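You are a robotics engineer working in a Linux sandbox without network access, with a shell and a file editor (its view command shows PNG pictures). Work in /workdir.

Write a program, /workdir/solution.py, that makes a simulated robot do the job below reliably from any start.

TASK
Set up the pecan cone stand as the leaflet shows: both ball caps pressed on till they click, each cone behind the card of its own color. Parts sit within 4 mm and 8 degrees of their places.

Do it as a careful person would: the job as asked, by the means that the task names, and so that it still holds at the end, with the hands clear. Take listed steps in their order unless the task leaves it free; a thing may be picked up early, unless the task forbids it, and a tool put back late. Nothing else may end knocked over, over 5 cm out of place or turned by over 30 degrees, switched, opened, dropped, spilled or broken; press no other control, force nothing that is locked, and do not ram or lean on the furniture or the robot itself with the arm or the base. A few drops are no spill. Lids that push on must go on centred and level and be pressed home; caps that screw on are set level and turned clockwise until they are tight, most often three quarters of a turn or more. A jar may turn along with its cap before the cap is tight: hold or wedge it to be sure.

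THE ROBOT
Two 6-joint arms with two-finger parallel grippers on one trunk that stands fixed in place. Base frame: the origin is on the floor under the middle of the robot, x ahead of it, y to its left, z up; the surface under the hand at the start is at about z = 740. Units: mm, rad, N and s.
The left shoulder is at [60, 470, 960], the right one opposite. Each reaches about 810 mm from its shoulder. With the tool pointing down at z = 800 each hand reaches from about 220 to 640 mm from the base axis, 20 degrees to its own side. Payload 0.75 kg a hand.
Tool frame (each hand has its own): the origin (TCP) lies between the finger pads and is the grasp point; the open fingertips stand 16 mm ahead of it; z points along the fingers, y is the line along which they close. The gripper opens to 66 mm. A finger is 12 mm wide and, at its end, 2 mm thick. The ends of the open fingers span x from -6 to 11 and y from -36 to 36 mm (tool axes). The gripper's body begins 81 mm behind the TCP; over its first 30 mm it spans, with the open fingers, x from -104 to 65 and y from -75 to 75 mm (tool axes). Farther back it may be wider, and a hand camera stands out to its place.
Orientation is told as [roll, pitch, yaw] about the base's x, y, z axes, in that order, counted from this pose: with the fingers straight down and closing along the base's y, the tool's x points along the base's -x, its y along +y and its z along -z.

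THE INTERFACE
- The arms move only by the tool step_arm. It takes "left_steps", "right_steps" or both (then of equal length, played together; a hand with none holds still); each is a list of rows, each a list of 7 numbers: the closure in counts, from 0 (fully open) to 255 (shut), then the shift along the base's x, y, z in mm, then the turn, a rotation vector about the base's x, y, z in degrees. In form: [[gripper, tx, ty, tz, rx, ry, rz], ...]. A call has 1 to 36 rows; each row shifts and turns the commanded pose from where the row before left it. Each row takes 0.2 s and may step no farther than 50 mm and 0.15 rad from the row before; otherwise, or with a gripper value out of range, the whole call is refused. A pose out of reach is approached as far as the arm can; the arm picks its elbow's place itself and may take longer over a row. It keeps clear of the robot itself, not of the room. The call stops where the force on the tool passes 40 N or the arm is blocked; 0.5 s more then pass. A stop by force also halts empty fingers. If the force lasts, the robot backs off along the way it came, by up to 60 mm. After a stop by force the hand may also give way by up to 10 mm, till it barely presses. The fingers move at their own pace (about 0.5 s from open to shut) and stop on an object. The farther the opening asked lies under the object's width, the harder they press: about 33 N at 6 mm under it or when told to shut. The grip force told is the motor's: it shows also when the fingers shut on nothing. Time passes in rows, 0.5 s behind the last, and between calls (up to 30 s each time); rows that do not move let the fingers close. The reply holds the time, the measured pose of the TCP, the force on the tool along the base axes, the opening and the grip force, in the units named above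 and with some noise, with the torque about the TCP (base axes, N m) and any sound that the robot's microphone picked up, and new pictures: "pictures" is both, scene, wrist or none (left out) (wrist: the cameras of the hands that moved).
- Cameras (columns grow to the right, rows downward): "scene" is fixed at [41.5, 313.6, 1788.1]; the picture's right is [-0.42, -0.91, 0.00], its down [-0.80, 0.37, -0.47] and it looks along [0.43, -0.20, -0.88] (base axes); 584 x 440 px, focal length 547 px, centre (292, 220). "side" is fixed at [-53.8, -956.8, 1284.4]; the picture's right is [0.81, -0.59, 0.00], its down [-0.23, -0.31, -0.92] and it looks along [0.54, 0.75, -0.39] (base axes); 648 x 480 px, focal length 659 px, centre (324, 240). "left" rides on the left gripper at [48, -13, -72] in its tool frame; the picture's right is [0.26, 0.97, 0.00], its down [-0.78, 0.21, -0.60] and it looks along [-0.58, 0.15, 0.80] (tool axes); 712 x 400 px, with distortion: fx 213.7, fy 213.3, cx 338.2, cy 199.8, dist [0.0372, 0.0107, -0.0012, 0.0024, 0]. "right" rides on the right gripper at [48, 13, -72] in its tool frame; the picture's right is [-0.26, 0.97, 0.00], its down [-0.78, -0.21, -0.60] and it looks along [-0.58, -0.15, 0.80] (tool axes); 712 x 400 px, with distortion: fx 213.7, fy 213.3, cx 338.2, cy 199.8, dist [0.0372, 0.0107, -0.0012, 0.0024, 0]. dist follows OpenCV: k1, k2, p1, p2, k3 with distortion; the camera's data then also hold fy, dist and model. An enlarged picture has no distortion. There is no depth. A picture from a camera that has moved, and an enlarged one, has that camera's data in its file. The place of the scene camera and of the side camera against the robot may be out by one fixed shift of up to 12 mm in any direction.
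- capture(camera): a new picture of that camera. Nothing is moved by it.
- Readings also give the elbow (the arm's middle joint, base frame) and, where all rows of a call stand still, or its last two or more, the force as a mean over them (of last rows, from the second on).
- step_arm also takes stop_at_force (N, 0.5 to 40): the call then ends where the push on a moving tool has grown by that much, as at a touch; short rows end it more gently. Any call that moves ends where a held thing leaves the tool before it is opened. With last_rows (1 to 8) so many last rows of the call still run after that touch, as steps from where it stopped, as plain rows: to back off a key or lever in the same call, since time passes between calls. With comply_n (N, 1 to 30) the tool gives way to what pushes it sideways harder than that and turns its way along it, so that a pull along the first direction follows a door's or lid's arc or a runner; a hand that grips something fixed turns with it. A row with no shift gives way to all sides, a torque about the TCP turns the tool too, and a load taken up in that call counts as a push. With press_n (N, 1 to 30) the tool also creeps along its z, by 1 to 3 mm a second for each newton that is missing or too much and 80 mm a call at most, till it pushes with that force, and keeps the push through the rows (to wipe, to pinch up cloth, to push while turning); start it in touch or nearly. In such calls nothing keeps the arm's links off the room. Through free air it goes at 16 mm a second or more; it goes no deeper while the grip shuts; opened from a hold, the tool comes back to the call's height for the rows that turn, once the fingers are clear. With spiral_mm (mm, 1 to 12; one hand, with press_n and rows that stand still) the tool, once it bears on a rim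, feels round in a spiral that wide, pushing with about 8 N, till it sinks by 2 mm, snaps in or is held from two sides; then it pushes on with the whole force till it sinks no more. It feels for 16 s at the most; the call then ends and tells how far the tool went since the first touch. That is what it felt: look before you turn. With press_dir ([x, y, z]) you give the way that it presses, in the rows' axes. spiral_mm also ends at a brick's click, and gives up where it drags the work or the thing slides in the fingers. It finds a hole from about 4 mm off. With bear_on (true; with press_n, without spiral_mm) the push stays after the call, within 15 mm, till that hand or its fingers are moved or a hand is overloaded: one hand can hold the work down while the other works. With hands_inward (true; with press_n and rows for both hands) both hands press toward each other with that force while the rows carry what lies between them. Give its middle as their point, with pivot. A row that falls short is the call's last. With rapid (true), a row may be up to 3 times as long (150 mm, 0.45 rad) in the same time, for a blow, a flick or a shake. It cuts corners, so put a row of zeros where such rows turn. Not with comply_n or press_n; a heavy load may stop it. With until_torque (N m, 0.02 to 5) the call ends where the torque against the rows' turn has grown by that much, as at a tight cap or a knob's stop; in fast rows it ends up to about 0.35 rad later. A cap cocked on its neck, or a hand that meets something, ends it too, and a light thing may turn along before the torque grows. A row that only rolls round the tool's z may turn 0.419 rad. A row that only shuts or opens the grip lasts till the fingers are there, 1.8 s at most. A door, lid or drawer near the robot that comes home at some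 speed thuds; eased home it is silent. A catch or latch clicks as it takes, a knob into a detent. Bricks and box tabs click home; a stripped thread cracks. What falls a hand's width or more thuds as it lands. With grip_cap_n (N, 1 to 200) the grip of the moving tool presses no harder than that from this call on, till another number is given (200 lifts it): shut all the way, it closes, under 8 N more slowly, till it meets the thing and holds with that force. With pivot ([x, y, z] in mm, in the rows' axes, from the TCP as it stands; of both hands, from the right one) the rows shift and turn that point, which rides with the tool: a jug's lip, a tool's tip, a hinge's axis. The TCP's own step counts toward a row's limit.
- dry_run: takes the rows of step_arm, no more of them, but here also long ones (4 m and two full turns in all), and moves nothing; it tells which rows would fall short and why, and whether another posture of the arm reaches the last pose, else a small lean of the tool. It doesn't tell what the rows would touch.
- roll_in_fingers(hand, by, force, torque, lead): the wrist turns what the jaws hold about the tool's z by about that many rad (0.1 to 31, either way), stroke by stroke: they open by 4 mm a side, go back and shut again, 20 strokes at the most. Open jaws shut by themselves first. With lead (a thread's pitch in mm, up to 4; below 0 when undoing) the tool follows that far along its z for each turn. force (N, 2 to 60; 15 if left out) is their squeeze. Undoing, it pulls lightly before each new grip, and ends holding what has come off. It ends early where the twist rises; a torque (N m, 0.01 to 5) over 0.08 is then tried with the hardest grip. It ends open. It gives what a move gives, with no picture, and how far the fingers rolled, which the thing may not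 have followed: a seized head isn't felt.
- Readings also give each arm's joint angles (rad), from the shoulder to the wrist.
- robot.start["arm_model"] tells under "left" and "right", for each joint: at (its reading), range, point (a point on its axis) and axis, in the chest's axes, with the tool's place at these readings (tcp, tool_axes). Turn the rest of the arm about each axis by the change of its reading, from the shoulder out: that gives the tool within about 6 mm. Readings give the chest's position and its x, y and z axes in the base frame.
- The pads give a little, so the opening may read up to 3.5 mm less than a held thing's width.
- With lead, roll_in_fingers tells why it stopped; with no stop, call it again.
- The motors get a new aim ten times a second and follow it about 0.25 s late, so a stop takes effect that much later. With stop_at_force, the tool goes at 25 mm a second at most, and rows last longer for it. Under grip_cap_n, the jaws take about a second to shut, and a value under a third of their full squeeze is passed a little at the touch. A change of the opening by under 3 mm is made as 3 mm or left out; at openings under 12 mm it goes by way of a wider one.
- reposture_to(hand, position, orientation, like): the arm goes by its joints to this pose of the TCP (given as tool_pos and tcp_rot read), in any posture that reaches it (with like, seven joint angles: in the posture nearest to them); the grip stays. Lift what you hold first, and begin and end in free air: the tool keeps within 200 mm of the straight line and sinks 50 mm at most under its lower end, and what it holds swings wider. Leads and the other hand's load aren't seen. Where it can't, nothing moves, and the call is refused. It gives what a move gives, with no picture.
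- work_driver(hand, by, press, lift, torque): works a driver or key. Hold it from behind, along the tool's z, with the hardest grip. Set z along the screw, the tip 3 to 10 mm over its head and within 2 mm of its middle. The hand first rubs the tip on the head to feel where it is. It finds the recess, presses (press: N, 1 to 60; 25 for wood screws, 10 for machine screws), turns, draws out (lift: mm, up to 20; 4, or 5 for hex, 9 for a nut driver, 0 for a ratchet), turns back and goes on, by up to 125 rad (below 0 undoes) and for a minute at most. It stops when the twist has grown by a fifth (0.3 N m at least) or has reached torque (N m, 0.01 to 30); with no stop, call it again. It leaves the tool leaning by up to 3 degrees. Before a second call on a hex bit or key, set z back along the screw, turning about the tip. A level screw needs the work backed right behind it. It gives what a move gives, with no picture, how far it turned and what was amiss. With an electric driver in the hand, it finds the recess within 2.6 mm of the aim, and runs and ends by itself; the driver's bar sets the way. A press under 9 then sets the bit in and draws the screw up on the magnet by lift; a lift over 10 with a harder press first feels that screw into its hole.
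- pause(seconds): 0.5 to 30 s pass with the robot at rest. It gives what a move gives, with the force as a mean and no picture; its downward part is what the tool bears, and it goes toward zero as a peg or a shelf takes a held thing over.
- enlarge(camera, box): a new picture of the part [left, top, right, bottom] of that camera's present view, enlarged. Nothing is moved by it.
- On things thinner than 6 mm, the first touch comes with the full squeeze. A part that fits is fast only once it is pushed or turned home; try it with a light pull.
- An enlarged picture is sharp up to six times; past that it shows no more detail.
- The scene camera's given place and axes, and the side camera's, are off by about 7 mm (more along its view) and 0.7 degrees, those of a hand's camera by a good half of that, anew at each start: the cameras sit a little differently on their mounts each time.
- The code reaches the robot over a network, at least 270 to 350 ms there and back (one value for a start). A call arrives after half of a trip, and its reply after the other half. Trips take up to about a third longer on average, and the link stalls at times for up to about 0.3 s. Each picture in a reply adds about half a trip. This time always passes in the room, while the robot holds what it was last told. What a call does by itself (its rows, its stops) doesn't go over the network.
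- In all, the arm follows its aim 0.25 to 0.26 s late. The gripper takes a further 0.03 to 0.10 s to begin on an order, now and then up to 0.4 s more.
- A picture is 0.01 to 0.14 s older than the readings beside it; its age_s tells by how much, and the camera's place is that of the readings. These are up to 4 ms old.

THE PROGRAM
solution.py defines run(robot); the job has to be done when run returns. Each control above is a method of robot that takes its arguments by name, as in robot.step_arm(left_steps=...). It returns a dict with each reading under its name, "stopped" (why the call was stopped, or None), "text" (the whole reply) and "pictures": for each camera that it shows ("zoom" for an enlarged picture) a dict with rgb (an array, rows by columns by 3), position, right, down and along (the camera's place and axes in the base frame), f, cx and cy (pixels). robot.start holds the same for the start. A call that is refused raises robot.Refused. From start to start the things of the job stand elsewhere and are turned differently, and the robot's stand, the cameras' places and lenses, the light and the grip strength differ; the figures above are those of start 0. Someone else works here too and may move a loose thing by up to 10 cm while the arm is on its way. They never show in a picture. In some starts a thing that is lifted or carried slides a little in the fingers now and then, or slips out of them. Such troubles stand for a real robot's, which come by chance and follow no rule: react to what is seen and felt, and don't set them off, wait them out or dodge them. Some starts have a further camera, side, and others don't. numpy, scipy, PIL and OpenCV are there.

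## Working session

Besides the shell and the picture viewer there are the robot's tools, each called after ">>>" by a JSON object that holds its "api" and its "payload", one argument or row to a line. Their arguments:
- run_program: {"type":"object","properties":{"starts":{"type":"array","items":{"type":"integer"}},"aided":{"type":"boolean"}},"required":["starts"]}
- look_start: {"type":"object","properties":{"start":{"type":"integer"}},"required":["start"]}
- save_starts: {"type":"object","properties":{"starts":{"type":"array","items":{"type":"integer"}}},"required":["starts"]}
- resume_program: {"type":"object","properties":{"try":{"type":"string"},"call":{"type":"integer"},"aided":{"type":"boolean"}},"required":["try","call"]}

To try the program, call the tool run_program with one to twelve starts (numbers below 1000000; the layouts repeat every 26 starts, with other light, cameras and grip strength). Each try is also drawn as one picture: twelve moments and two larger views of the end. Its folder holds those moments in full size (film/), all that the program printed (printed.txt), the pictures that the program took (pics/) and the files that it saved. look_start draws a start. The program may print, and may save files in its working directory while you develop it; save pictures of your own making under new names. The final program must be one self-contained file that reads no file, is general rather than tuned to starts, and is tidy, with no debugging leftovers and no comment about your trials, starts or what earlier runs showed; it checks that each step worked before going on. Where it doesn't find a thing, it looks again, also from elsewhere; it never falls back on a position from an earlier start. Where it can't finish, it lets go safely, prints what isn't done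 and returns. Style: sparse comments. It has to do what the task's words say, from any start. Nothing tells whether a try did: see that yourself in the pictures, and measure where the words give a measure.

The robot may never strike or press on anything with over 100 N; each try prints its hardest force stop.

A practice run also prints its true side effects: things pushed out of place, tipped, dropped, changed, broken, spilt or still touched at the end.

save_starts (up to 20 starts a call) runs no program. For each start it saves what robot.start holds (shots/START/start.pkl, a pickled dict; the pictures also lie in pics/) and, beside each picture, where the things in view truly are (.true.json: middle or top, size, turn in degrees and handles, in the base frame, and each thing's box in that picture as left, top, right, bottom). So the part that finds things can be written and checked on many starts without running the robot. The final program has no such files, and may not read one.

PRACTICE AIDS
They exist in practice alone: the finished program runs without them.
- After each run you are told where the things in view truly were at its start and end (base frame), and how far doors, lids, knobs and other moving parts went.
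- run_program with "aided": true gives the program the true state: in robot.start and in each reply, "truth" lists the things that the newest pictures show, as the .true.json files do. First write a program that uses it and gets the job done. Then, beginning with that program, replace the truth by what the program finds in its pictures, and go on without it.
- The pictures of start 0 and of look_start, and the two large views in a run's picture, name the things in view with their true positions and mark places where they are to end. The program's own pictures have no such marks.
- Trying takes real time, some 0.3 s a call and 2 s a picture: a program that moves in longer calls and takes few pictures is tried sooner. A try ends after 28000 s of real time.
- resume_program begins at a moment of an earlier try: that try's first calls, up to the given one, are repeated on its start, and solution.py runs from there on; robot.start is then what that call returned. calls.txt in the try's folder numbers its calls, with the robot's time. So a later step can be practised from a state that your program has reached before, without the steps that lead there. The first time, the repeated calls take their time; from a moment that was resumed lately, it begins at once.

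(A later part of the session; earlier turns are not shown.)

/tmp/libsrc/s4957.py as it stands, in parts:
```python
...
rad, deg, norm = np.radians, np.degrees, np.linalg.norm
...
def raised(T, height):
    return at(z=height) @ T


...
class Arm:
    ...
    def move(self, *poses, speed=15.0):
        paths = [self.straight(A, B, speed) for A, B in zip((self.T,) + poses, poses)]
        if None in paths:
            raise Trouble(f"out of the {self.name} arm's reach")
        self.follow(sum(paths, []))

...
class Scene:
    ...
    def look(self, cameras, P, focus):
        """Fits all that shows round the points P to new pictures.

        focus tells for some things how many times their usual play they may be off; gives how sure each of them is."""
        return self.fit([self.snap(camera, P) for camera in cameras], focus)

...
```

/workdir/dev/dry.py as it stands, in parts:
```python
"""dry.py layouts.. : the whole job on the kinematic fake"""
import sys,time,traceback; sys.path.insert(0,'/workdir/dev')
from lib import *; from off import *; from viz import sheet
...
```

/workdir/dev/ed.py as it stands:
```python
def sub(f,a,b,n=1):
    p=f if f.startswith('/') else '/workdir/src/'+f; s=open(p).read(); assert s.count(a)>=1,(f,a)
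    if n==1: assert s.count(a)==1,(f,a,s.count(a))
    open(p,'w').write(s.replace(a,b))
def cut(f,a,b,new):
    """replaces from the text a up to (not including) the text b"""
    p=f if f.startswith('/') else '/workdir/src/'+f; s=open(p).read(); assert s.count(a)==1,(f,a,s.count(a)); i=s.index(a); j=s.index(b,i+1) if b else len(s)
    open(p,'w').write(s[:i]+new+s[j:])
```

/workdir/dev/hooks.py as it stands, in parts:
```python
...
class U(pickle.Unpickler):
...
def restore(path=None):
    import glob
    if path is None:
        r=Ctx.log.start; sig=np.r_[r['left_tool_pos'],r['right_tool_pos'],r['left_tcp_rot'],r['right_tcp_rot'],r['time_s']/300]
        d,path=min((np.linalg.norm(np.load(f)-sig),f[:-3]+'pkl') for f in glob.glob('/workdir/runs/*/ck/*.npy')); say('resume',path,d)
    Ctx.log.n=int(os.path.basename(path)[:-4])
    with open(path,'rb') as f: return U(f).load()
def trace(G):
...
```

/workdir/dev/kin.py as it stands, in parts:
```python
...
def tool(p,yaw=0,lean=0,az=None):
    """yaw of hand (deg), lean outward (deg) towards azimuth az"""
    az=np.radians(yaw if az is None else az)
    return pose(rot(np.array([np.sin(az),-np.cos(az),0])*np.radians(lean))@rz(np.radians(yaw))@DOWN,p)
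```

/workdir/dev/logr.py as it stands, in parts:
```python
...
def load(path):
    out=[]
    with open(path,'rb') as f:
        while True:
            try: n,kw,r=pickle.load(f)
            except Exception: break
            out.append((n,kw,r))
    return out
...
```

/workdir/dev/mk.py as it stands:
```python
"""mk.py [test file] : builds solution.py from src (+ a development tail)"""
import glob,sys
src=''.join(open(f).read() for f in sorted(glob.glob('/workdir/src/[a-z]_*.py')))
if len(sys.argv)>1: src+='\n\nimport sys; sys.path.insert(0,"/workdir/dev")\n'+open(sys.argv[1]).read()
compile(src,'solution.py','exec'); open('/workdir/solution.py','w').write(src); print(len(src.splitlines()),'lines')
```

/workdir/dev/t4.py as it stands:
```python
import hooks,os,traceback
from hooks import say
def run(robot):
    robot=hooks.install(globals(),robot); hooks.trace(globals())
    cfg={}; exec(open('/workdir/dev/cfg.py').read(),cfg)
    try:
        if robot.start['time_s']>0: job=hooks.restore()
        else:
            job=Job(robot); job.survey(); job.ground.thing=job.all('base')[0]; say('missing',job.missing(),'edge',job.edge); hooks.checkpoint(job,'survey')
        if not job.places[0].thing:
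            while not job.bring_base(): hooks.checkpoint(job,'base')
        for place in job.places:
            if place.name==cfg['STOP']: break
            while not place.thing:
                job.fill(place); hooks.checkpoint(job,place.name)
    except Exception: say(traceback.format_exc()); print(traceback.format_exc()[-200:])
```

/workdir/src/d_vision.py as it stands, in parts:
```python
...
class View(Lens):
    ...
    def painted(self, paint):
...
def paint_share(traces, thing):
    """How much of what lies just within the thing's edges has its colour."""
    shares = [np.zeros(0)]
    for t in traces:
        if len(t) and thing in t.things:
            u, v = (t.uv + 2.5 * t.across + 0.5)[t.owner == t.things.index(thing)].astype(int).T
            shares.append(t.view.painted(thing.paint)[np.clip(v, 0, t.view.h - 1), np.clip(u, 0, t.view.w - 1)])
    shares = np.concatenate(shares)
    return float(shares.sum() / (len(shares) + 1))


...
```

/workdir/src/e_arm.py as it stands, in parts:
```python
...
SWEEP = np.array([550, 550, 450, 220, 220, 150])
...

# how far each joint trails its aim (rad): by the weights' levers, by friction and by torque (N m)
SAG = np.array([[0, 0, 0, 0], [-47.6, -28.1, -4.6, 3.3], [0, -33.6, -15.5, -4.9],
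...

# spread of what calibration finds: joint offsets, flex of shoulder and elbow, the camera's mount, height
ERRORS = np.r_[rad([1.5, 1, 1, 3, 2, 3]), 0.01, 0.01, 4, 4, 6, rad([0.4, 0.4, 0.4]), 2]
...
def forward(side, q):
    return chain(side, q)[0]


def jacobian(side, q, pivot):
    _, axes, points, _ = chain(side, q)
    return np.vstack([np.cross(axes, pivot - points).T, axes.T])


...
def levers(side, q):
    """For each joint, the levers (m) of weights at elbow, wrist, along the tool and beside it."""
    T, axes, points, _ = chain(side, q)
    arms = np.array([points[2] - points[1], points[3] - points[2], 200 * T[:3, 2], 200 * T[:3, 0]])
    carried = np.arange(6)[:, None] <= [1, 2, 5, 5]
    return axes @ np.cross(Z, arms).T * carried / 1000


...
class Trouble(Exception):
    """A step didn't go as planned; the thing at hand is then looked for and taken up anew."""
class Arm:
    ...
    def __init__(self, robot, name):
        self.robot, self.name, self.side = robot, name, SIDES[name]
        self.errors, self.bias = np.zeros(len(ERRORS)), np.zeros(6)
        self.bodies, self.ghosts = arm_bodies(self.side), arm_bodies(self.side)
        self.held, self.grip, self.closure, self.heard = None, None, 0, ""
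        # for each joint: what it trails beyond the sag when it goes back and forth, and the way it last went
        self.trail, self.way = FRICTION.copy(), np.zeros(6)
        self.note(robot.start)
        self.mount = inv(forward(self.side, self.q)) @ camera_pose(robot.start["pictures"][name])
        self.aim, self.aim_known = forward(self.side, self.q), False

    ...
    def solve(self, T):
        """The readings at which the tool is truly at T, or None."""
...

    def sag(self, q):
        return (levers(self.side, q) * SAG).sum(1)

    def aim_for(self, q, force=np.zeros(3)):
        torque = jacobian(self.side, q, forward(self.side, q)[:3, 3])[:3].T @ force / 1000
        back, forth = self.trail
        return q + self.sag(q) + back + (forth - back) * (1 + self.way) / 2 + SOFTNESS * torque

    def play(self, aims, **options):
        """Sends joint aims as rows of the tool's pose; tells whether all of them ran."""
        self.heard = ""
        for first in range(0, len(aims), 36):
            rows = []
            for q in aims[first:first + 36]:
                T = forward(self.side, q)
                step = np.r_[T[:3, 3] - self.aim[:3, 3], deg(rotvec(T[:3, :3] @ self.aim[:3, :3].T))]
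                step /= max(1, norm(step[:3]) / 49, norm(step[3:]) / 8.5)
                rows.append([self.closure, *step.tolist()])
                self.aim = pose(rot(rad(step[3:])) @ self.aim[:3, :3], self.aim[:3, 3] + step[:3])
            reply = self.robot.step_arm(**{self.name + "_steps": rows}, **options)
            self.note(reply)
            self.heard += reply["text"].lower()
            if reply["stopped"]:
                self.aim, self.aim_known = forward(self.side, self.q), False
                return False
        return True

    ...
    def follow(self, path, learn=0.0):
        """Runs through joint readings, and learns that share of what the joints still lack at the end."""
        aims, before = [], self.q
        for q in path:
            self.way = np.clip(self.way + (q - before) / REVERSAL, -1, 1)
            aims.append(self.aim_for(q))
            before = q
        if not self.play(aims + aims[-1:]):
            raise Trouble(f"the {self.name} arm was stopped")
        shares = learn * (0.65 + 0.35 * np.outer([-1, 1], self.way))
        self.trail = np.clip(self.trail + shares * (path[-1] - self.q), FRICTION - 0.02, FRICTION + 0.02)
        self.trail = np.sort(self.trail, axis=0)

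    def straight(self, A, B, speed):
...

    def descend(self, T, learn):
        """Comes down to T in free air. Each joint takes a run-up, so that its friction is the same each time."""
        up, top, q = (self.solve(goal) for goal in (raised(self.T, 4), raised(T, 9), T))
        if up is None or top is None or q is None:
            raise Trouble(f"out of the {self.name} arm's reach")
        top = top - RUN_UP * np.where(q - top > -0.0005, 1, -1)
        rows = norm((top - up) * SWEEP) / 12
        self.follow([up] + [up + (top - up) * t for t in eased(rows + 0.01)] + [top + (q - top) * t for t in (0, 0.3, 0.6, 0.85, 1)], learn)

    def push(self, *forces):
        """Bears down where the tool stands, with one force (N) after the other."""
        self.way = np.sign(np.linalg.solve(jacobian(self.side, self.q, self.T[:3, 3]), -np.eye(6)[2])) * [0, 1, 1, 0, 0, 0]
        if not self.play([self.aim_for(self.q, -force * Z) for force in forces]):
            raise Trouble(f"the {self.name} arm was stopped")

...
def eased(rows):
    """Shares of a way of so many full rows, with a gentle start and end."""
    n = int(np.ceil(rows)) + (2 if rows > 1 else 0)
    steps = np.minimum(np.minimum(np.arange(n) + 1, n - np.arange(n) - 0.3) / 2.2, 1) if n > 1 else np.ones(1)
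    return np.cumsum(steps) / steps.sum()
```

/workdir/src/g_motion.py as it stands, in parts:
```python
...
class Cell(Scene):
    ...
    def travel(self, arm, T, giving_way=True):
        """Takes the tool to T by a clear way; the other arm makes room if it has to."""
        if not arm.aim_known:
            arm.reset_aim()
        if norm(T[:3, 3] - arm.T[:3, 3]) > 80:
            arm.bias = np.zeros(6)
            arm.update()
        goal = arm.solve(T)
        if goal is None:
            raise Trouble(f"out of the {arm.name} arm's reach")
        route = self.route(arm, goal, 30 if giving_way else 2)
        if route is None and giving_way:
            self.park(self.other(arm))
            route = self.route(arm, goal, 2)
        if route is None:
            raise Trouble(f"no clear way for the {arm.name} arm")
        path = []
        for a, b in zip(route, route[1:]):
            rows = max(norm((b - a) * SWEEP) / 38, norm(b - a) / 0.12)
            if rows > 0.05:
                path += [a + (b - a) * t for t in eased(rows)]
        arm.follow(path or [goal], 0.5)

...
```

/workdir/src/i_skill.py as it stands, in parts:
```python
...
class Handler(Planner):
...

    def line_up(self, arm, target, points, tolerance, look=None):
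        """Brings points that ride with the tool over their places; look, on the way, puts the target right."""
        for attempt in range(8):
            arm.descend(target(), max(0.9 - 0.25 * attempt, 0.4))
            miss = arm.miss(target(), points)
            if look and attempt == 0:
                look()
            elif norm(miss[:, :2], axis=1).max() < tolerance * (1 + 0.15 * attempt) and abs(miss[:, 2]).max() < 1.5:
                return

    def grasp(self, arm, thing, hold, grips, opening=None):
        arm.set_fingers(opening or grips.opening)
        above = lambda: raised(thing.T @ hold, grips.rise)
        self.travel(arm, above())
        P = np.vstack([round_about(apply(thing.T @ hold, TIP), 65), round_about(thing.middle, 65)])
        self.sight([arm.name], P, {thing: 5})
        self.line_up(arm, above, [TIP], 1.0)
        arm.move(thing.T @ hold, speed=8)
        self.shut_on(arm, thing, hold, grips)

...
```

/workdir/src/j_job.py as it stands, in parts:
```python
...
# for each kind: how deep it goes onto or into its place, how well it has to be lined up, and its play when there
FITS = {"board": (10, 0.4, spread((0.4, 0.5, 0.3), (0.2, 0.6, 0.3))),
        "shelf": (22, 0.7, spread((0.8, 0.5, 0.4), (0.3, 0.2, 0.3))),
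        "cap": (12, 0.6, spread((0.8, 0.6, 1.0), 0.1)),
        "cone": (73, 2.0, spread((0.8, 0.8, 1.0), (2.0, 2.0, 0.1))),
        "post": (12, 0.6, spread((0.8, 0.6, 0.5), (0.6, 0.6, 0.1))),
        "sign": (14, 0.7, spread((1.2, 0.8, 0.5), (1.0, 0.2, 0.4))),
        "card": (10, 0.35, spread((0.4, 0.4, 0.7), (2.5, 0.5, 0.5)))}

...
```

```bash
cd /workdir
cat > /tmp/e1.py <<'E'
import sys; sys.path.insert(0,'/workdir/dev')
from ed import *
cut('e_arm.py','# how far each joint trails its aim','# spread of what calibration finds','''# how far each joint trails its aim (rad): by the weights' levers, by torque (N m), by friction, which grows with the load
SAG = np.array([[0, 0, 0, 0], [-45, -35, -6.4, -0.4], [0, -32.5, -25.5, -12.8],
                [0, 0, -43.4, 5.9], [0, 0, -17.4, -2.5], [0, 0, 0, 6.8]]) / 1000
SOFTNESS = 1 / np.array([60.0, 265, 227, 56, 150, 56])
FRICTION, FRICTION_GROWTH = np.array([2.1, 2, 3.3, 1.4, 2.5, 2.3]) / 1000, np.array([0, 0.62, 0.51, 0, 0, 0])
# how far a joint goes before its friction is taken to have turned, and before it trails steadily
REVERSAL, RUN_UP = np.array([[3, 0.7, 1.5, 4, 3, 4], [9, 8, 24, 8, 12, 8]]) / 1000

''')
sub('e_arm.py','''        # for each joint: what it trails beyond the sag when it goes back and forth, and the way it last went
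        self.trail, self.way = FRICTION.copy(), np.zeros(6)''','''        # for each joint: what it trails beyond the model when it goes back and forth, and the way it last went
        self.trail, self.way = np.zeros((2, 6)), np.zeros(6)''')
cut('e_arm.py','    def sag(self, q):','    def play(self','''    def aim_for(self, q, force=np.zeros(3)):
        torque = jacobian(self.side, q, forward(self.side, q)[:3, 3])[:3].T @ force / 1000
        sag = (levers(self.side, q) * SAG).sum(1) + SOFTNESS * torque
        back, forth = self.trail
        return q + sag + self.way * (FRICTION + FRICTION_GROWTH * abs(sag)) + back + (forth - back) * (1 + self.way) / 2

''')
sub('e_arm.py','''        self.trail = np.clip(self.trail + shares * (path[-1] - self.q), FRICTION - 0.02, FRICTION + 0.02)
        self.trail = np.sort(self.trail, axis=0)
''','''        self.trail = np.clip(self.trail + shares * (path[-1] - self.q), -0.012, 0.012)
''')
cut('e_arm.py','    def descend(self','    def push(self','''    def descend(self, T, learn):
        """Comes down to T in free air. Each joint takes a run-up, so that its friction is the same each time."""
        up, top, q = (self.solve(goal) for goal in (raised(self.T, 5), raised(T, 11), T))
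        if up is None or top is None or q is None:
            raise Trouble(f"out of the {self.name} arm's reach")
        way = np.where(q - top > -0.2 * RUN_UP, 1, -1)
        top = q - way * np.maximum(abs(q - top), RUN_UP)
        there = [up + (top - up) * t for t in eased(norm((top - up) * SWEEP) / 14 + 0.01)]
        self.follow([up] + there + [top + (q - top) * t for t in (0, 0, 0.3, 0.6, 0.85, 1)], learn)

''')
sub('g_motion.py','arm.follow(path or [goal], 0.5)','arm.follow(path or [goal], 0.25)')
E
python3 /tmp/e1.py; cat dev/t5.py; sed -n 1,200p runs/022_start0/dev.txt | cut -c1-220 | tail -120
```

```text
import hooks,os,traceback
from hooks import say
def run(robot):
    robot=hooks.install(globals(),robot)
    try:
        arm=Arm(robot,'right'); arm.reset_aim()
        T=pointing((300,-150,850),40,10,60)
        arm.move(pointing((300,-400,1010),20),pointing((300,-150,1010),40,10,60),T,speed=35)
        rng=np.random.default_rng(0); inward = unit((shoulder(arm.side) - T[:3, 3]) * [1, 1, 0]); tang=np.cross(Z,inward)
        def rep(q):
            arm.aim=forward(arm.side,q); angles = Rotation.from_matrix(arm.aim[:3, :3] @ DOWN).as_euler("xyz")
            arm.note(arm.robot.reposture_to(hand=arm.name, position=arm.aim[:3, 3].tolist(), orientation=angles.tolist()))
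        def trial(name,make,n=8,how=None):
            out=[]
            for k in range(n):
                A=pose(p=rng.normal(size=3))@T; row=[]
                for aims in make(A):
                    aims=[x+arm.sag(x) for x in aims]
                    rep(aims[-1]) if how else arm.play(aims)
                    e=aims[-1]-arm.q-arm.sag(arm.q); c=jacobian(1,arm.q,arm.T[:3,3])@e
                    row.append(np.r_[e*1000,c[:3]@inward,c[:3]@tang,c[2],deg(c[3:]),np.array(robot.last['right_contact_force'])@inward])
                out.append(row)
            out=np.array(out)[1:]; say(name)
            for k in range(out.shape[1]): say('  ',k,'mean',out[:,k].mean(0).round(1),'\n         sd  ',out[:,k].std(0).round(1))
        def cart(off,*calls): return lambda A:[[arm.solve(pose(p=off*(1-t))@A) for t in ts] for ts in calls]
        off=16*Z+5*inward+5*tang
        trial('a',cart(off,(0,0),(1,1)))
        trial('b one call',cart(off,(0,0,0,0,1,1)))
        trial('c small',cart(off,(0,0),(.3,.6,.8,.93,1,1)))
        trial('h further 6',cart(off,(0,0),(1,1),(1.35,1.35)))
        trial('i rep further 6',cart(off,(0,0),(1,1),(1.35,1.35)),how=1)
        trial('j 9 down',lambda A:cart(off,(0,0),(1,1))(A)+[[arm.solve(raised(A,-9))]*2])
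        def joint(d,*calls): return lambda A:[[arm.solve(A)-np.array(d)/1000*(1-t) for t in ts] for ts in calls]
        trial('e joint elbow-',joint((15,80,-45,15,-35,15),(0,0),(1,1),(1.2,1.2)))
        trial('g joint elbow- small',joint((15,80,-45,15,-35,15),(0,0),(.3,.6,.8,.93,1,1),(1.05,1.1,1.15,1.2,1.2)))
        trial('f joint elbow+',joint((15,50,45,15,-80,15),(0,0),(1,1),(1.2,1.2)))
    except Exception: say(traceback.format_exc()); print(traceback.format_exc()[-200:])
[136] descend miss [-0.1  0.2 -0.2] [-0. -0. -0.] z 842.2 way [ 1.  1.  1.  1. -1. -1.]
[137] move miss [ 0.4 -1.2 -3.7] [-0.2 -0.  -0.1] z 837.6 F [-0.9, -0.8, 2.2]
[138] move miss [1.  1.9 6.3] [ 0.6 -0.3  0. ] z 839.3 F [-0.3, 1.8, -6.2]
[139] descend miss [0.1 0.1 0.6] [ 0.1 -0.1  0.1] z 841.4 way [ 1.   1.   1.   0.9 -1.  -1. ]
[142] look17 right0.87,scene0.97,side0.88 board 0.90 d[-0.1  0.2 -0.2] [-0.  -0.  -0.1] | base 0.87 d[ 0.  -0.1  0. ] [-0.  0. -0.] rb[0.2 0.8 0.1]0.13 0.6s
[143] descend miss [-0.7 -0.7  0.5] [-0.2  0.  -0.1] z 841.4 way [ 1.   1.   1.   0.9 -1.  -1. ]
[144] descend miss [-0.   1.2  1.6] [ 0.2 -0.2 -0. ] z 840.3 way [ 1.   1.   1.   0.9 -1.  -1. ]
[145] descend miss [ 0.7 -0.5  0.9] [ 0.1  0.  -0. ] z 841.0 way [ 1.   1.   1.   0.9 -1.  -1. ]
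[146] descend miss [-0.7 -0.3 -3.1] [ 0.1  0.  -0. ] z 845.0 way [ 1.  1.  1.  1. -1. -1.]
[147] descend miss [0.4 0.4 0.8] [ 0.1 -0.1 -0.1] z 841.1 way [ 1.  1.  1.  1. -1. -1.]
[148] descend miss [ 1.4 -0.9 -0.1] [-0.2 -0.1  0.1] z 842.0 way [ 1.   1.   1.   0.9 -1.  -1. ]
[149] descend miss [-0.2  0.2  0.6] [-0.2  0.1 -0.1] z 841.3 way [ 1.   1.   1.   0.9 -1.  -1. ]
[150] move miss [-0.8 -0.7 -6.1] [-0.3  0.1 -0. ] z 840.0 F [0.3, 1.4, 3.0]
[151] move miss [1.1 1.5 3.4] [ 0.6 -0.3 -0.1] z 844.6 F [1.0, 1.5, -5.3]
[152] descend miss [ 0.6 -1.4 -3.8] [-0.2 -0.  -0.3] z 845.7 way [ 1.   1.   1.   0.9 -1.  -1. ]
[153] descend miss [-0.8 -0.1  0. ] [-0.1  0.1  0.3] z 841.9 way [ 1.   1.   1.   0.9 -1.  -1. ]
[154] descend miss [0.9 0.5 0.8] [ 0.2 -0.1  0.1] z 841.1 way [ 1.  1.  1.  1. -1. -1.]
[155] descend miss [0.7 1.2 1. ] [ 0.2 -0.2  0.1] z 840.9 way [ 1.  1.  1.  1. -1. -1.]
[156] descend miss [-1.2 -0.1 -1.2] [0.1 0.3 0.4] z 843.2 way [ 1.   1.   1.   0.9 -1.  -1. ]
[157] descend miss [ 0.2 -0.3 -0.9] [ 0.1 -0.1 -0. ] z 842.8 way [ 1.  1.  1.  1. -1. -1.]
[158] move miss [ 0.2  0.  -1.8] [-0.  0.  0.] z 835.7 F [0.4, -0.8, 2.2]
[159] move miss [-0.5 -1.6 -7.6] [-0.6  0.1  0. ] z 834.5 F [1.3, 0.2, 9.6]
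[160] push (4, 4, 4) at [323.6  60.4 832.4] F [2.5, 3.2, 5.5] w 9.3 
[161] push (0, 0) at [323.2  60.2 830.6] F [5.9, 10.6, 3.4] w 9.3 
[162] set_fingers 22 -> 22.4
[163] move miss [1.9 1.6 5.8] [ 0.5 -0.6 -0. ] z 872.8 F [1.6, 2.2, -5.3]
[166] look18 right0.81,scene0.95,side0.90 board 0.89 d[ 0.1  1.2 -0.4] [-0.1  0.2 -0.4] rb[ 0.4  0.8 -0.6]0.18 0.7s
[166] CHECKPOINT left end board wall 495s
[166] grasp right board at [ 512. -121.  746.] lean 50
[167] set_fingers 22 -> 22.4
[169] look19 right0.69 board 0.94 d[-2.4 -1.5  0. ] [0.  0.  0.1] rb[-0.6  0.1  0.2]0.28 0.2s
[170] descend miss [ 0.7 -0.4 -0.8] [-0.1 -0.2 -0.1] z 870.5 way [ 1.  1.  1. -1. -1.  1.]
[171] move miss [2.2 0.4 1.5] [ 0.3 -0.3 -0. ] z 818.1 F [-2.4, -2.4, 3.2]
[172] set_fingers 0 -> 9.1
[173] move miss [3.  1.7 6.5] [ 1.  -0.7 -0.4] z 824.8 F [3.7, 4.0, -7.2]
[174] move miss [1.4 1.4 4.3] [ 0.9 -0.2 -0.1] z 860.6 F [0.4, 0.1, -6.4]
[174] put_up right right end board
[179] look20 right0.89,scene0.92,side0.81 board 0.92 d[ 0.5  1.5 -4.4] [-1.9  0.1 -0.1] | base 0.94 d[ 0.3 -0.7  0. ] [ 0.  -0.  -0.1] rb[ 0.1 -0.3 -0.1]0.17 1.7s
[180] descend miss [0.5 2.6 3.8] [ 0.4 -0.   0. ] z 830.4 way [ 1.  1.  1.  1. -1. -1.]
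[183] look21 right0.86,scene0.93,side0.80 board 0.90 d[-0.9 -0.3  0.1] [-0.2  0.2  0. ] | base 0.92 d[-0.2  0.3  0. ] [-0. -0. -0.] rb[-0.4 -0.1 -0.2]0.21 0.7s
[184] descend miss [-0.  -0.7 -0.8] [-0.1 -0.1  0.3] z 834.4 way [ 1.  1.  1.  1. -1. -1.]
[185] descend miss [0. 0. 1.] [0.3 0.  0. ] z 832.7 way [ 1.  1.  1.  1. -1. -1.]
[186] move miss [-0.  -0.4 -2.8] [-0.   0.1 -0. ] z 828.4 F [-1.8, -2.6, 5.0]
[187] move miss [0.6 1.3 8. ] [ 0.7 -0.5  0.1] z 828.6 F [13.6, 9.7, -8.1]
[188] descend miss [-0.4  0.1  1.3] [ 0.2 -0.  -0.1] z 832.4 way [ 1.  1.  1.  1. -1. -1.]
[189] descend miss [0.8 0.  1.8] [ 0.3 -0.3 -0.1] z 831.9 way [ 1.  1.  1.  1. -1. -1.]
[190] descend miss [2.  0.5 2.5] [-0.  -0.2 -0.1] z 831.2 way [ 1.  1.  1.  1. -1. -1.]
[191] descend miss [-0.9 -0.4 -3.4] [-0.3  0.2  0.3] z 837.0 way [ 1.  1.  1.  1. -1. -1.]
[192] descend miss [-0.9 -1.4 -2.2] [-0.1  0.3 -0. ] z 835.8 way [ 1.  1.  1.  1. -1. -1.]
[193] descend miss [-1.4  0.4 -0.2] [ 0.2  0.1 -0.1] z 833.9 way [ 1.  1.  1.  1. -1. -1.]
[194] descend miss [1.4 0.9 3.9] [ 0.3 -0.1  0.1] z 829.8 way [ 1.  1.  1.  1. -1. -1.]
[195] descend miss [-0.9 -0.5 -2.6] [-0.4  0.2  0.2] z 836.2 way [ 1.  1.  1.  1. -1. -1.]
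[196] move miss [ 0.1 -0.9 -4. ] [-0.2 -0.1 -0. ] z 829.7 F [-10.2, -7.1, 4.6]
[197] move miss [0.3 1.3 8.7] [ 0.9 -0.5  0.2] z 829.2 F [2.4, 2.1, -6.8]
[198] descend miss [0.  0.9 1.1] [ 0.1 -0.  -0. ] z 832.6 way [ 1.  1.  1.  1. -1. -1.]
[201] look22 right0.89,scene0.93,side0.82 board 0.93 d[ 0.4  0.5 -0.6] [ 0.1 -0.2 -0.2] | base 0.93 d[-0.2 -0.1  0. ] [-0.   0.  -0.1] rb[-0.3  0.1 -0.5]0.18 0.7s
[202] descend miss [1.  0.  0.4] [0.1 0.  0. ] z 833.6 way [ 1.  1.  1.  1. -1. -1.]
[203] descend miss [-1.  -0.9 -2. ] [-0.3  0.2 -0. ] z 835.9 way [ 1.  1.  1.  1. -1. -1.]
[204] descend miss [-0.1 -0.2  1. ] [-0.  -0.2  0.2] z 833.0 way [ 1.  1.  1.  1. -1. -1.]
[205] move miss [-0.1  0.3 -1.2] [-0.2 -0.  -0.2] z 827.1 F [-13.2, -8.8, 4.7]
[206] move miss [-0.9  0.1 -6.4] [-0.4  0.1 -0.1] z 825.4 F [-9.8, -7.1, 6.5]
[207] push (4, 4, 4) at [542.9  -6.1 821.7] F [-4.6, -3.1, 4.8] w 9.1 
[208] push (0, 0) at [543.   -5.9 822.1] F [-11.7, -7.3, 2.7] w 9.1 
[209] set_fingers 22 -> 22.0
[210] move miss [-0.1  0.3  7.4] [ 0.7 -0.3 -0.1] z 865.3 F [1.5, 0.7, -5.8]
[213] look23 right0.87,scene0.92,side0.82 board 0.94 d[-0.4  1.3  0.1] [0.2 0.4 0.8] rb[-0.  -0.1 -0.7]0.20 0.6s
[213] CHECKPOINT right end board wall 565s
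[213] grasp left shelf at [318. 354. 750.] lean 10
[214] set_fingers 66 -> 65.9
[216] look24 left0.93 shelf 0.95 d[-0.4  0.6  0. ] [0.  0.  0.1] lb[2.7 0.1 0.5]0.28 0.2s
[217] descend miss [ 0.9 -0.1  1.5] [-0.2 -0.1  0.2] z 797.0 way [ 1.  1.  1. -1. -1.  1.]
[218] move miss [-0.3  0.2 -0.6] [0.1 0.  0.2] z 769.1 F [1.3, -1.6, 2.8]
[219] set_fingers 0 -> 53.0
[220] move miss [ 2.1 -0.9  1.6] [-0.2 -0.5 -0.1] z 780.1 F [0.8, 0.9, -7.0]
[221] move miss [ 1.3 -0.9 -0. ] [-0.1 -0.3  0. ] z 800.1 F [-1.0, 0.5, -7.0]
[221] put_up left front shelf
[226] look25 left0.61,scene0.80,side0.87 shelf 0.81 d[-1.5 -1.2 -0.1] [-0.2  0.1  0.1] | base 0.91 d[ 0.   0.4 -0. ] [ 0. -0. -0.] lb[-0.7 -0.3 -0.5]0.12 0.9s
[227] descend miss [0.2 0.4 1.4] [ 0.1 -0.2  0.3] z 870.2 way [ 1.  1.  1. -1. -1.  1.]
[230] look26 left0.77,scene0.79,side0.88 shelf 0.83 d[ 0.3  0.4 -0.3] [0.1 0.  0.1] | base 0.91 d[-0.1  0.1  0. ] [ 0. -0. -0.] lb[-0.4  0.1 -0.8]0.16 1.0s
[231] descend miss [ 0. -1.  2.] [-0.1 -0.2 -0. ] z 869.6 way [ 1.  1.  1. -1. -1.  1.]
[232] descend miss [ 0.2  1.6 -2.3] [0.  0.2 0.1] z 873.9 way [ 1.  1.  1. -1. -1.  1.]
[233] descend miss [-1.3 -0.9 -0.1] [-0.1 -0.1  0. ] z 871.7 way [ 1.  1.  1. -1. -1.  1.]
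[234] descend miss [ 1.2 -1.1  3.1] [-0.2 -0.3 -0. ] z 868.5 way [ 1.  1.  1. -1. -1.  1.]
[235] descend miss [0.4 0.9 0.2] [ 0.2 -0.1 -0.5] z 871.4 way [ 1.  1.  1. -1. -1.  1.]
[236] descend miss [1.  0.1 2.4] [-0.3  0.3  0.1] z 869.2 way [ 1.  1.  1. -1. -1.  1.]
[237] descend miss [-0.3 -0.1 -0.2] [ 0.1 -0.2  0. ] z 871.8 way [ 1.  1.  1. -1. -1.  1.]
[238] move miss [-0.1  0.1 -3.1] [0.1 0.  0. ] z 866.7 F [-1.4, 1.5, 1.3]
[239] move miss [-0.2  0.1  2.7] [-0.3  0.2 -0.2] z 872.0 F [-1.1, 1.4, -5.2]
[240] descend miss [ 0.7 -1.5  2.2] [-0.4 -0.2 -0.1] z 869.4 way [ 1.  1.  1. -1. -1.  1.]
[241] descend miss [-0.6  1.8 -2.1] [0.5 0.2 0. ] z 873.7 way [ 1.  1.  1. -1. -1.  1.]
[242] descend miss [-0.7  0.1 -2.7] [ 0.1  0.1 -0. ] z 874.2 way [ 1.  1.  1. -1. -1.  1.]
[243] descend miss [-0.2  0.4 -0.7] [0.2 0.1 0. ] z 872.3 way [ 1.  1.  1. -1. -1.  1.]
[244] move miss [ 0.7  0.7 -2.4] [ 0.3  0.3 -0. ] z 865.9 F [3.1, -4.4, 1.9]
[245] move miss [ 1.5 -0.8  5.3] [-0.4 -0.1 -0.2] z 868.7 F [1.5, -1.4, -6.6]
[246] descend miss [-0.2  1.5 -4.3] [0.3 0.3 0.1] z 875.9 way [ 1.  1.  1. -1. -1.  1.]
[249] look27 left0.85,scene0.89,side0.86 shelf 0.83 d[-0.2  0.4 -2.6] [ 0.4  0.  -0.4] | base 0.90 d[-0.1  0.5  0. ] [-0.  0. -0.] lb[-0.5  0.4 -1. ]0.13 2.4s
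[250] descend miss [ 0.7 -0.5  1.2] [ 0.   0.1 -0.1] z 872.7 way [ 1.  1.  1. -1. -1.  1.]
[251] descend miss [-0.1 -1.2  1.7] [-0.1 -0.  -0. ] z 872.3 way [ 1.  1.  1. -1. -1.  1.]
[252] descend miss [-0.3  0.6  0.6] [ 0.   0.  -0.1] z 873.4 way [ 1.  1.  1. -1. -1.  1.]
[253] move miss [-0.5  1.2 -1.3] [-0.   0.1  0. ] z 867.3 F [0.5, -0.4, 2.5]
[254] move miss [-1.6  1.6 -2.1] [0.2 0.3 0.2] z 849.0 F [3.9, -5.6, 8.2]
[255] push (4, 4, 4) at [427.7  11.7 848.9] F [-1.5, 1.9, 8.5] w 53.0 
[256] push (0, 0) at [429.2  11.5 849.3] F [8.3, -9.2, 8.6] w 53.0 
[257] set_fingers 66 -> 65.9
[258] move miss [ 0.2 -0.6  6.9] [-0.3 -0.2  0. ] z 871.1 F [1.6, -1.7, -5.5]
[261] look28 left0.83,scene0.89,side0.86 shelf 0.78 d[ 0.7 -0.4  0.6] [ 0.2  0.  -0.2] lb[-0.8  0.2 -0.6]0.13 2.0s
[261] CHECKPOINT front shelf wall 647s
[261] grasp left shelf at [331. 353. 740.] lean 10
[262] set_fingers 66 -> 65.9
[265] look29 left0.97 shelf 0.98 d[-0.7 -0.   0. ] [0. 0. 0.] lb[ 2.  -0.   0.4]0.20 0.2s
[266] descend miss [-0.3 -0.8  0.6] [-0.3 -0.3 -0.3] z 789.2 way [ 1.  1.  1. -1. -1.  1.]
[267] move miss [1.6 0.1 0.2] [-0.2 -0.5 -0.2] z 759.6 F [-2.1, 2.0, 8.4]
[268] set_fingers 0 -> 53.0
[269] move miss [ 0.2 -0.4  0.7] [-0.1  0.1 -0.1] z 771.5 F [5.0, -2.2, -7.0]
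[270] move miss [-1.3  1.   0.1] [-0.1 -0.3  0.2] z 791.4 F [0.8, 0.5, -7.1]
[270] put_up left back shelf
[274] look30 left0.74,scene0.89,side0.84 shelf 0.72 d[-0.6  1.2 -0.1] [ 0.1  0.1 -0.4] | base 0.84 d[-0.1 -0.   0. ] [ 0. -0. -0.] lb[-0.7  0.3 -0.5]0.19 2.9s
[275] descend miss [-0.2  0.7 -0.5] [ 0.2  0.  -0.1] z 900.7 way [ 1.  1.  1. -1. -1.  1.]
[278] look31 left0.74,scene0.90,side0.85 shelf 0.74 d[-0.1 -0.1 -0.4] [-0.  0.  0.] | base 0.85 d[ 0.  -0.1  0. ] [ 0.  0. -0.] lb[-0.8  0.2 -0.9]0.21 2.7s
[279] descend miss [-0.5 -1.   0.3] [-0.3  0.   0.1] z 899.8 way [ 1.  1.  1. -1. -1.  1.]
```

```bash
cd /workdir; cat > /tmp/e2.py <<'E'
import sys; sys.path.insert(0,'/workdir/dev')
from ed import *
sub('d_vision.py','''            u, v = (t.uv + 2.5 * t.across + 0.5)[t.owner == t.things.index(thing)].astype(int).T
            shares.append(t.view.painted(thing.paint)[np.clip(v, 0, t.view.h - 1), np.clip(u, 0, t.view.w - 1)])''',
'''            inset = np.maximum(0.2 * thing.shape.box_half.min() * t.view.f / t.depth, 2.5)[:, None]
            u, v = (t.uv + inset * t.across + 0.5)[t.owner == t.things.index(thing)].astype(int).T
            shares.append(t.view.painted(thing.paint)[np.clip(v, 0, t.view.h - 1), np.clip(u, 0, t.view.w - 1)])''')
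cut('i_skill.py','    def line_up(self','    def grasp(self','''    def line_up(self, arm, target, points, tolerance, look=None):
        """Brings points that ride with the tool over their places; look, on the way, puts the target right."""
        for attempt in range(6):
            arm.descend(target(), (0.7, 0.45, 0.33)[min(attempt, 2)])
            miss = arm.miss(target(), points)
            if look and attempt == 0:
                look()
            elif norm(miss[:, :2], axis=1).max() < tolerance * (1 + 0.2 * attempt) and abs(miss[:, 2]).max() < 1.5:
                return

''')
sub('j_job.py','"board": (10, 0.4,','"board": (10, 0.8,')
sub('j_job.py','"shelf": (22, 0.7,','"shelf": (22, 1.0,')
sub('j_job.py','"cap": (12, 0.6,','"cap": (12, 0.9,')
sub('j_job.py','"post": (12, 0.6,','"post": (12, 0.9,')
sub('j_job.py','"sign": (14, 0.7,','"sign": (14, 1.0,')
sub('j_job.py','"card": (10, 0.35,','"card": (10, 0.8,')
sub('j_job.py','''        for attempt in range(8):
            self.line_up(arm, lambda: tool(depth + 3), ends(), tolerance, look if attempt % 2 == 0 else None)
            arm.move(tool(max(depth - 5, -2)), speed=2.5)''','''        for attempt in range(18):
            self.line_up(arm, lambda: tool(depth + 3), ends(), tolerance, look if attempt % 3 == 0 else None)
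            arm.move(tool(max(depth - 6, -2)), speed=2.5)''')
sub('/workdir/dev/hooks.py',"    with open(path,'rb') as f: return U(f).load()","""    with open(path,'rb') as f: job=U(f).load()
    if '/022_' in path:
        for a in job.arms.values(): a.trail=np.zeros((2,6))
    return job""")
E
python3 /tmp/e2.py; python3 dev/mk.py dev/t4.py; ls runs/022_start0/ck runs/022_start27/ck; grep -n CHECK runs/022_start0/dev.txt runs/022_start27/dev.txt; tail -12 runs/022_start0/dev.txt | cut -c1-200
```

```text
2021 lines
runs/022_start0/ck:
107.npy
107.pkl
166.npy
166.pkl
213.npy
213.pkl
261.npy
261.pkl
290.npy
290.pkl
44.npy
44.pkl
62.npy
62.pkl
80.npy
80.pkl

runs/022_start27/ck:
106.npy
106.pkl
141.npy
141.pkl
192.npy
192.pkl
220.npy
220.pkl
249.npy
249.pkl
45.npy
45.pkl
62.npy
62.pkl
82.npy
82.pkl
runs/022_start0/dev.txt:2:[44] CHECKPOINT survey wall 245s
runs/022_start0/dev.txt:18:[62] CHECKPOINT base wall 298s
runs/022_start0/dev.txt:34:[80] CHECKPOINT base wall 344s
runs/022_start0/dev.txt:57:[107] CHECKPOINT base wall 403s
runs/022_start0/dev.txt:108:[166] CHECKPOINT left end board wall 495s
runs/022_start0/dev.txt:147:[213] CHECKPOINT right end board wall 565s
runs/022_start0/dev.txt:187:[261] CHECKPOINT front shelf wall 647s
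runs/022_start0/dev.txt:210:[290] CHECKPOINT back shelf wall 696s
runs/022_start27/dev.txt:2:[45] CHECKPOINT survey wall 235s
runs/022_start27/dev.txt:18:[62] CHECKPOINT base wall 292s
runs/022_start27/dev.txt:36:[82] CHECKPOINT base wall 343s
runs/022_start27/dev.txt:57:[106] CHECKPOINT base wall 404s
runs/022_start27/dev.txt:85:[141] CHECKPOINT left end board wall 462s
runs/022_start27/dev.txt:128:[192] CHECKPOINT right end board wall 542s
runs/022_start27/dev.txt:149:[220] CHECKPOINT front shelf wall 589s
runs/022_start27/dev.txt:173:[249] CHECKPOINT back shelf wall 635s
  File "/workdir/dev/hooks.py", line 62, in g
    r=f(self,*a,**k)
  File "solution.py", line 1970, in put_up
    self.watch_held(arm, P, True, [self.base])
    ~~~~~~~~~~~~~~~^^^^^^^^^^^^^^^^^^^^^^^^^^^
  File "solution.py", line 1734, in watch_held
    self.sight([arm.name, *self.fixed], P, {arm.held: 3 if first else 1, **{t: 4 if first else 1 for t in others}})
    ~~~~~~~~~~^^^^^^^^^^^^^^^^^^^^^^^^^^^^^^^^^^^^^^^^^^^^^^^^^^^^^^^^^^^^^^^^^^^^^^^^^^^^^^^^^^^^^^^^^^^^^^^^^^^^^
  File "solution.py", line 1681, in sight
    raise Trouble(f"the {thing} isn't to be seen where it should be")
<run_path>.Trouble: the cap isn't to be seen where it should be
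```

>>> {"api": "resume_program", "payload": {
  "try": "022_start0",
  "call": 290
}}

```text
start 0: the program ran to its end; ended at 802 s after 25 calls; force stops 1, the hardest at 40 N; side effects: cs ball0 is still touched; cs shelf1 is still touched; picture: runs/025_start0/film.png
truly, at the start (base frame, mm): stand base middle [592.0, 70.0, 748.0], turned -85.0 degrees; end board middle [510.0, -123.0, 812.0], turned -86.0 degrees; cone shelf middle [355.0, 70.0, 745.0], turned -90.0 degrees; sign post middle [558.0, -220.0, 788.0], turned -86.0 degrees; end board middle [513.0, -173.0, 812.0], turned -86.0 degrees; cone shelf middle [441.0, 55.0, 745.0], turned -92.0 degrees; sign post middle [474.0, -225.0, 788.0], turned -86.0 degrees; sign board middle [516.0, -409.0, 762.0], turned -164.0 degrees; red pecan cone middle [455.0, 255.0, 753.0], turned -90.0 degrees; red pecan cone middle [615.0, 331.0, 753.0], turned -90.0 degrees; red flavor card middle [524.0, -286.0, 766.0], turned -86.0 degrees; green pecan cone middle [455.0, 331.0, 753.0], turned -90.0 degrees; green pecan cone middle [615.0, 407.0, 753.0], turned -90.0 degrees; green flavor card middle [572.0, -283.0, 766.0], turned -86.0 degrees; blue pecan cone middle [455.0, 407.0, 753.0], turned -90.0 degrees; blue pecan cone middle [615.0, 255.0, 753.0], turned -90.0 degrees
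truly, at the end (base frame, mm): stand base middle [432.0, 31.0, 748.0], turned -5.0 degrees; end board middle [545.0, 35.0, 812.0], turned -5.0 degrees; cone shelf middle [436.0, 80.0, 861.0], turned -5.0 degrees; sign post middle [553.0, -222.0, 788.0], turned -85.0 degrees; end board middle [321.0, 55.0, 812.0], turned -5.0 degrees; cone shelf middle [430.0, 9.0, 833.0], turned -5.0 degrees; sign post middle [470.0, -229.0, 788.0], turned -85.0 degrees; sign board middle [516.0, -409.0, 762.0], turned -164.0 degrees; red pecan cone middle [455.0, 255.0, 753.0], turned -90.0 degrees; red pecan cone middle [615.0, 331.0, 753.0], turned -90.0 degrees; red flavor card middle [521.0, -289.0, 766.0], turned -85.0 degrees; green pecan cone middle [455.0, 331.0, 753.0], turned -90.0 degrees; green pecan cone middle [615.0, 407.0, 753.0], turned -90.0 degrees; green flavor card middle [569.0, -285.0, 766.0], turned -85.0 degrees; blue pecan cone middle [455.0, 407.0, 753.0], turned -90.0 degrees; blue pecan cone middle [615.0, 255.0, 753.0], turned -90.0 degrees
/workdir/dev/hooks.py", line 65, in g
    r=f(self,*a,**k)
  File "solution.py", line 1010, in push
    raise Trouble(f"the {self.name} arm was stopped")
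<run_path>.Trouble: the right arm was stopped
```

```bash
cd /workdir; cut -c1-260 runs/025_start0/dev.txt; ls runs/025_start0/looks
```

```text
[0] resume /workdir/runs/022_start0/ck/290.pkl 1.0723944133469792
[290] grasp right cap at [ 357. -100.  740.] lean 0
[291] set_fingers 36 -> 36.1
[294] look1 right0.96 cap 0.85 d[-0.9  0.2  0. ] [0. 0. 0.] rb[-1.1  0.3  0.3]0.14 0.2s
[295] descend miss [ 0.3  0.7 -0.3] [-0.  -0.1 -0.4] z 798.2 way [ 1.  1.  1.  1. -1.  1.]
[296] move miss [0.2 0.5 0.7] [ 0.1 -0.2  0.2] z 762.2 F [0.5, -0.4, 2.5]
[297] set_fingers 0 -> 22.0
[298] move miss [1.6 1.6 1.6] [ 0.3 -0.2  0.1] z 773.3 F [2.4, 2.3, -5.5]
[299] move miss [0.7 0.3 0.7] [ 0.3 -0.2  0.4] z 797.5 F [0.3, 0.0, -5.0]
[299] put_up right left ball cap
[303] look2 right0.71,scene0.92,side0.83 cap 0.79 d[0.6 0.5 1. ] [ 0.1 -0.1 -0. ] | base 0.81 d[-0.   0.2  0. ] [ 0.  -0.   0.2] rb[0.6 0.6 0.3]0.13 1.6s
[304] descend miss [-1.7 -0.7  0.8] [-0.2  0.2  0.3] z 873.5 way [ 1.  1.  1.  1. -1.  1.]
[307] look3 right0.64,scene0.93,side0.81 cap 0.82 d[-0.  -0.1  0. ] [0.1 0.1 0.1] | base 0.79 d[0. 0. 0.] [ 0. -0.  0.] rb[0.6 0.7 0.7]0.12 1.3s
[308] descend miss [ 0.3  0.6 -0.4] [ 0.2  0.3 -0.3] z 875.0 way [ 1.  1.  1.  1. -1.  1.]
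[309] move miss [-0.1  0.3 -2.9] [0.1 0.1 0.2] z 868.6 F [-0.3, -3.7, 6.5]
[310] move miss [-2.3  0.4 -3.5] [-0.3  0.1  0.2] z 861.1 F [3.9, 5.6, 12.6]
[311] push (4, 4, 4) at [322.3  18.6 861.2] F [-5.8, -10.3, 5.2] w 22.0 
[312] push (10, 10, 10, 10) at [322.2  18.7 861.1] F [-5.9, -12.1, 7.8] w 22.0 
[313] !! None ['heard: snap']
[313] push (16, 16, 16, 16) at [321.6  18.5 859.7] F [2.4, 5.5, 19.0] w 22.0 
[314] push (22, 22, 22, 22) at [320.4  17.3 854.6] F [-1.5, -2.6, 23.5] w 21.5 
[315] !! stopped in row 4 (right hand): the force on the tool passed its limit at 40 N (the readings are from after the stop); the commanded pose is now the measured one ['heard: pop', 'stops so far: 1, the hardest at 40 N', 'stopped in row 4 (right hand): the
[315] Traceback (most recent call last):
  File "solution.py", line 2020, in run
    job.fill(place); hooks.checkpoint(job,place.name)
    ~~~~~~~~^^^^^^^
  File "solution.py", line 1929, in fill
    return self.put_up(arm, place)
           ~~~~~~~~~~~^^^^^^^^^^^^
  File "/workdir/dev/hooks.py", line 65, in g
    r=f(self,*a,**k)
  File "solution.py", line 1982, in put_up
    arm.push(*[force] * 4)
    ~~~~~~~~^^^^^^^^^^^^^^
  File "/workdir/dev/hooks.py", line 65, in g
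    r=f(self,*a,**k)
  File "solution.py", line 1010, in push
    raise Trouble(f"the {self.name} arm was stopped")
<run_path>.Trouble: the right arm was stopped

001.jpg
002.jpg
003.jpg
```

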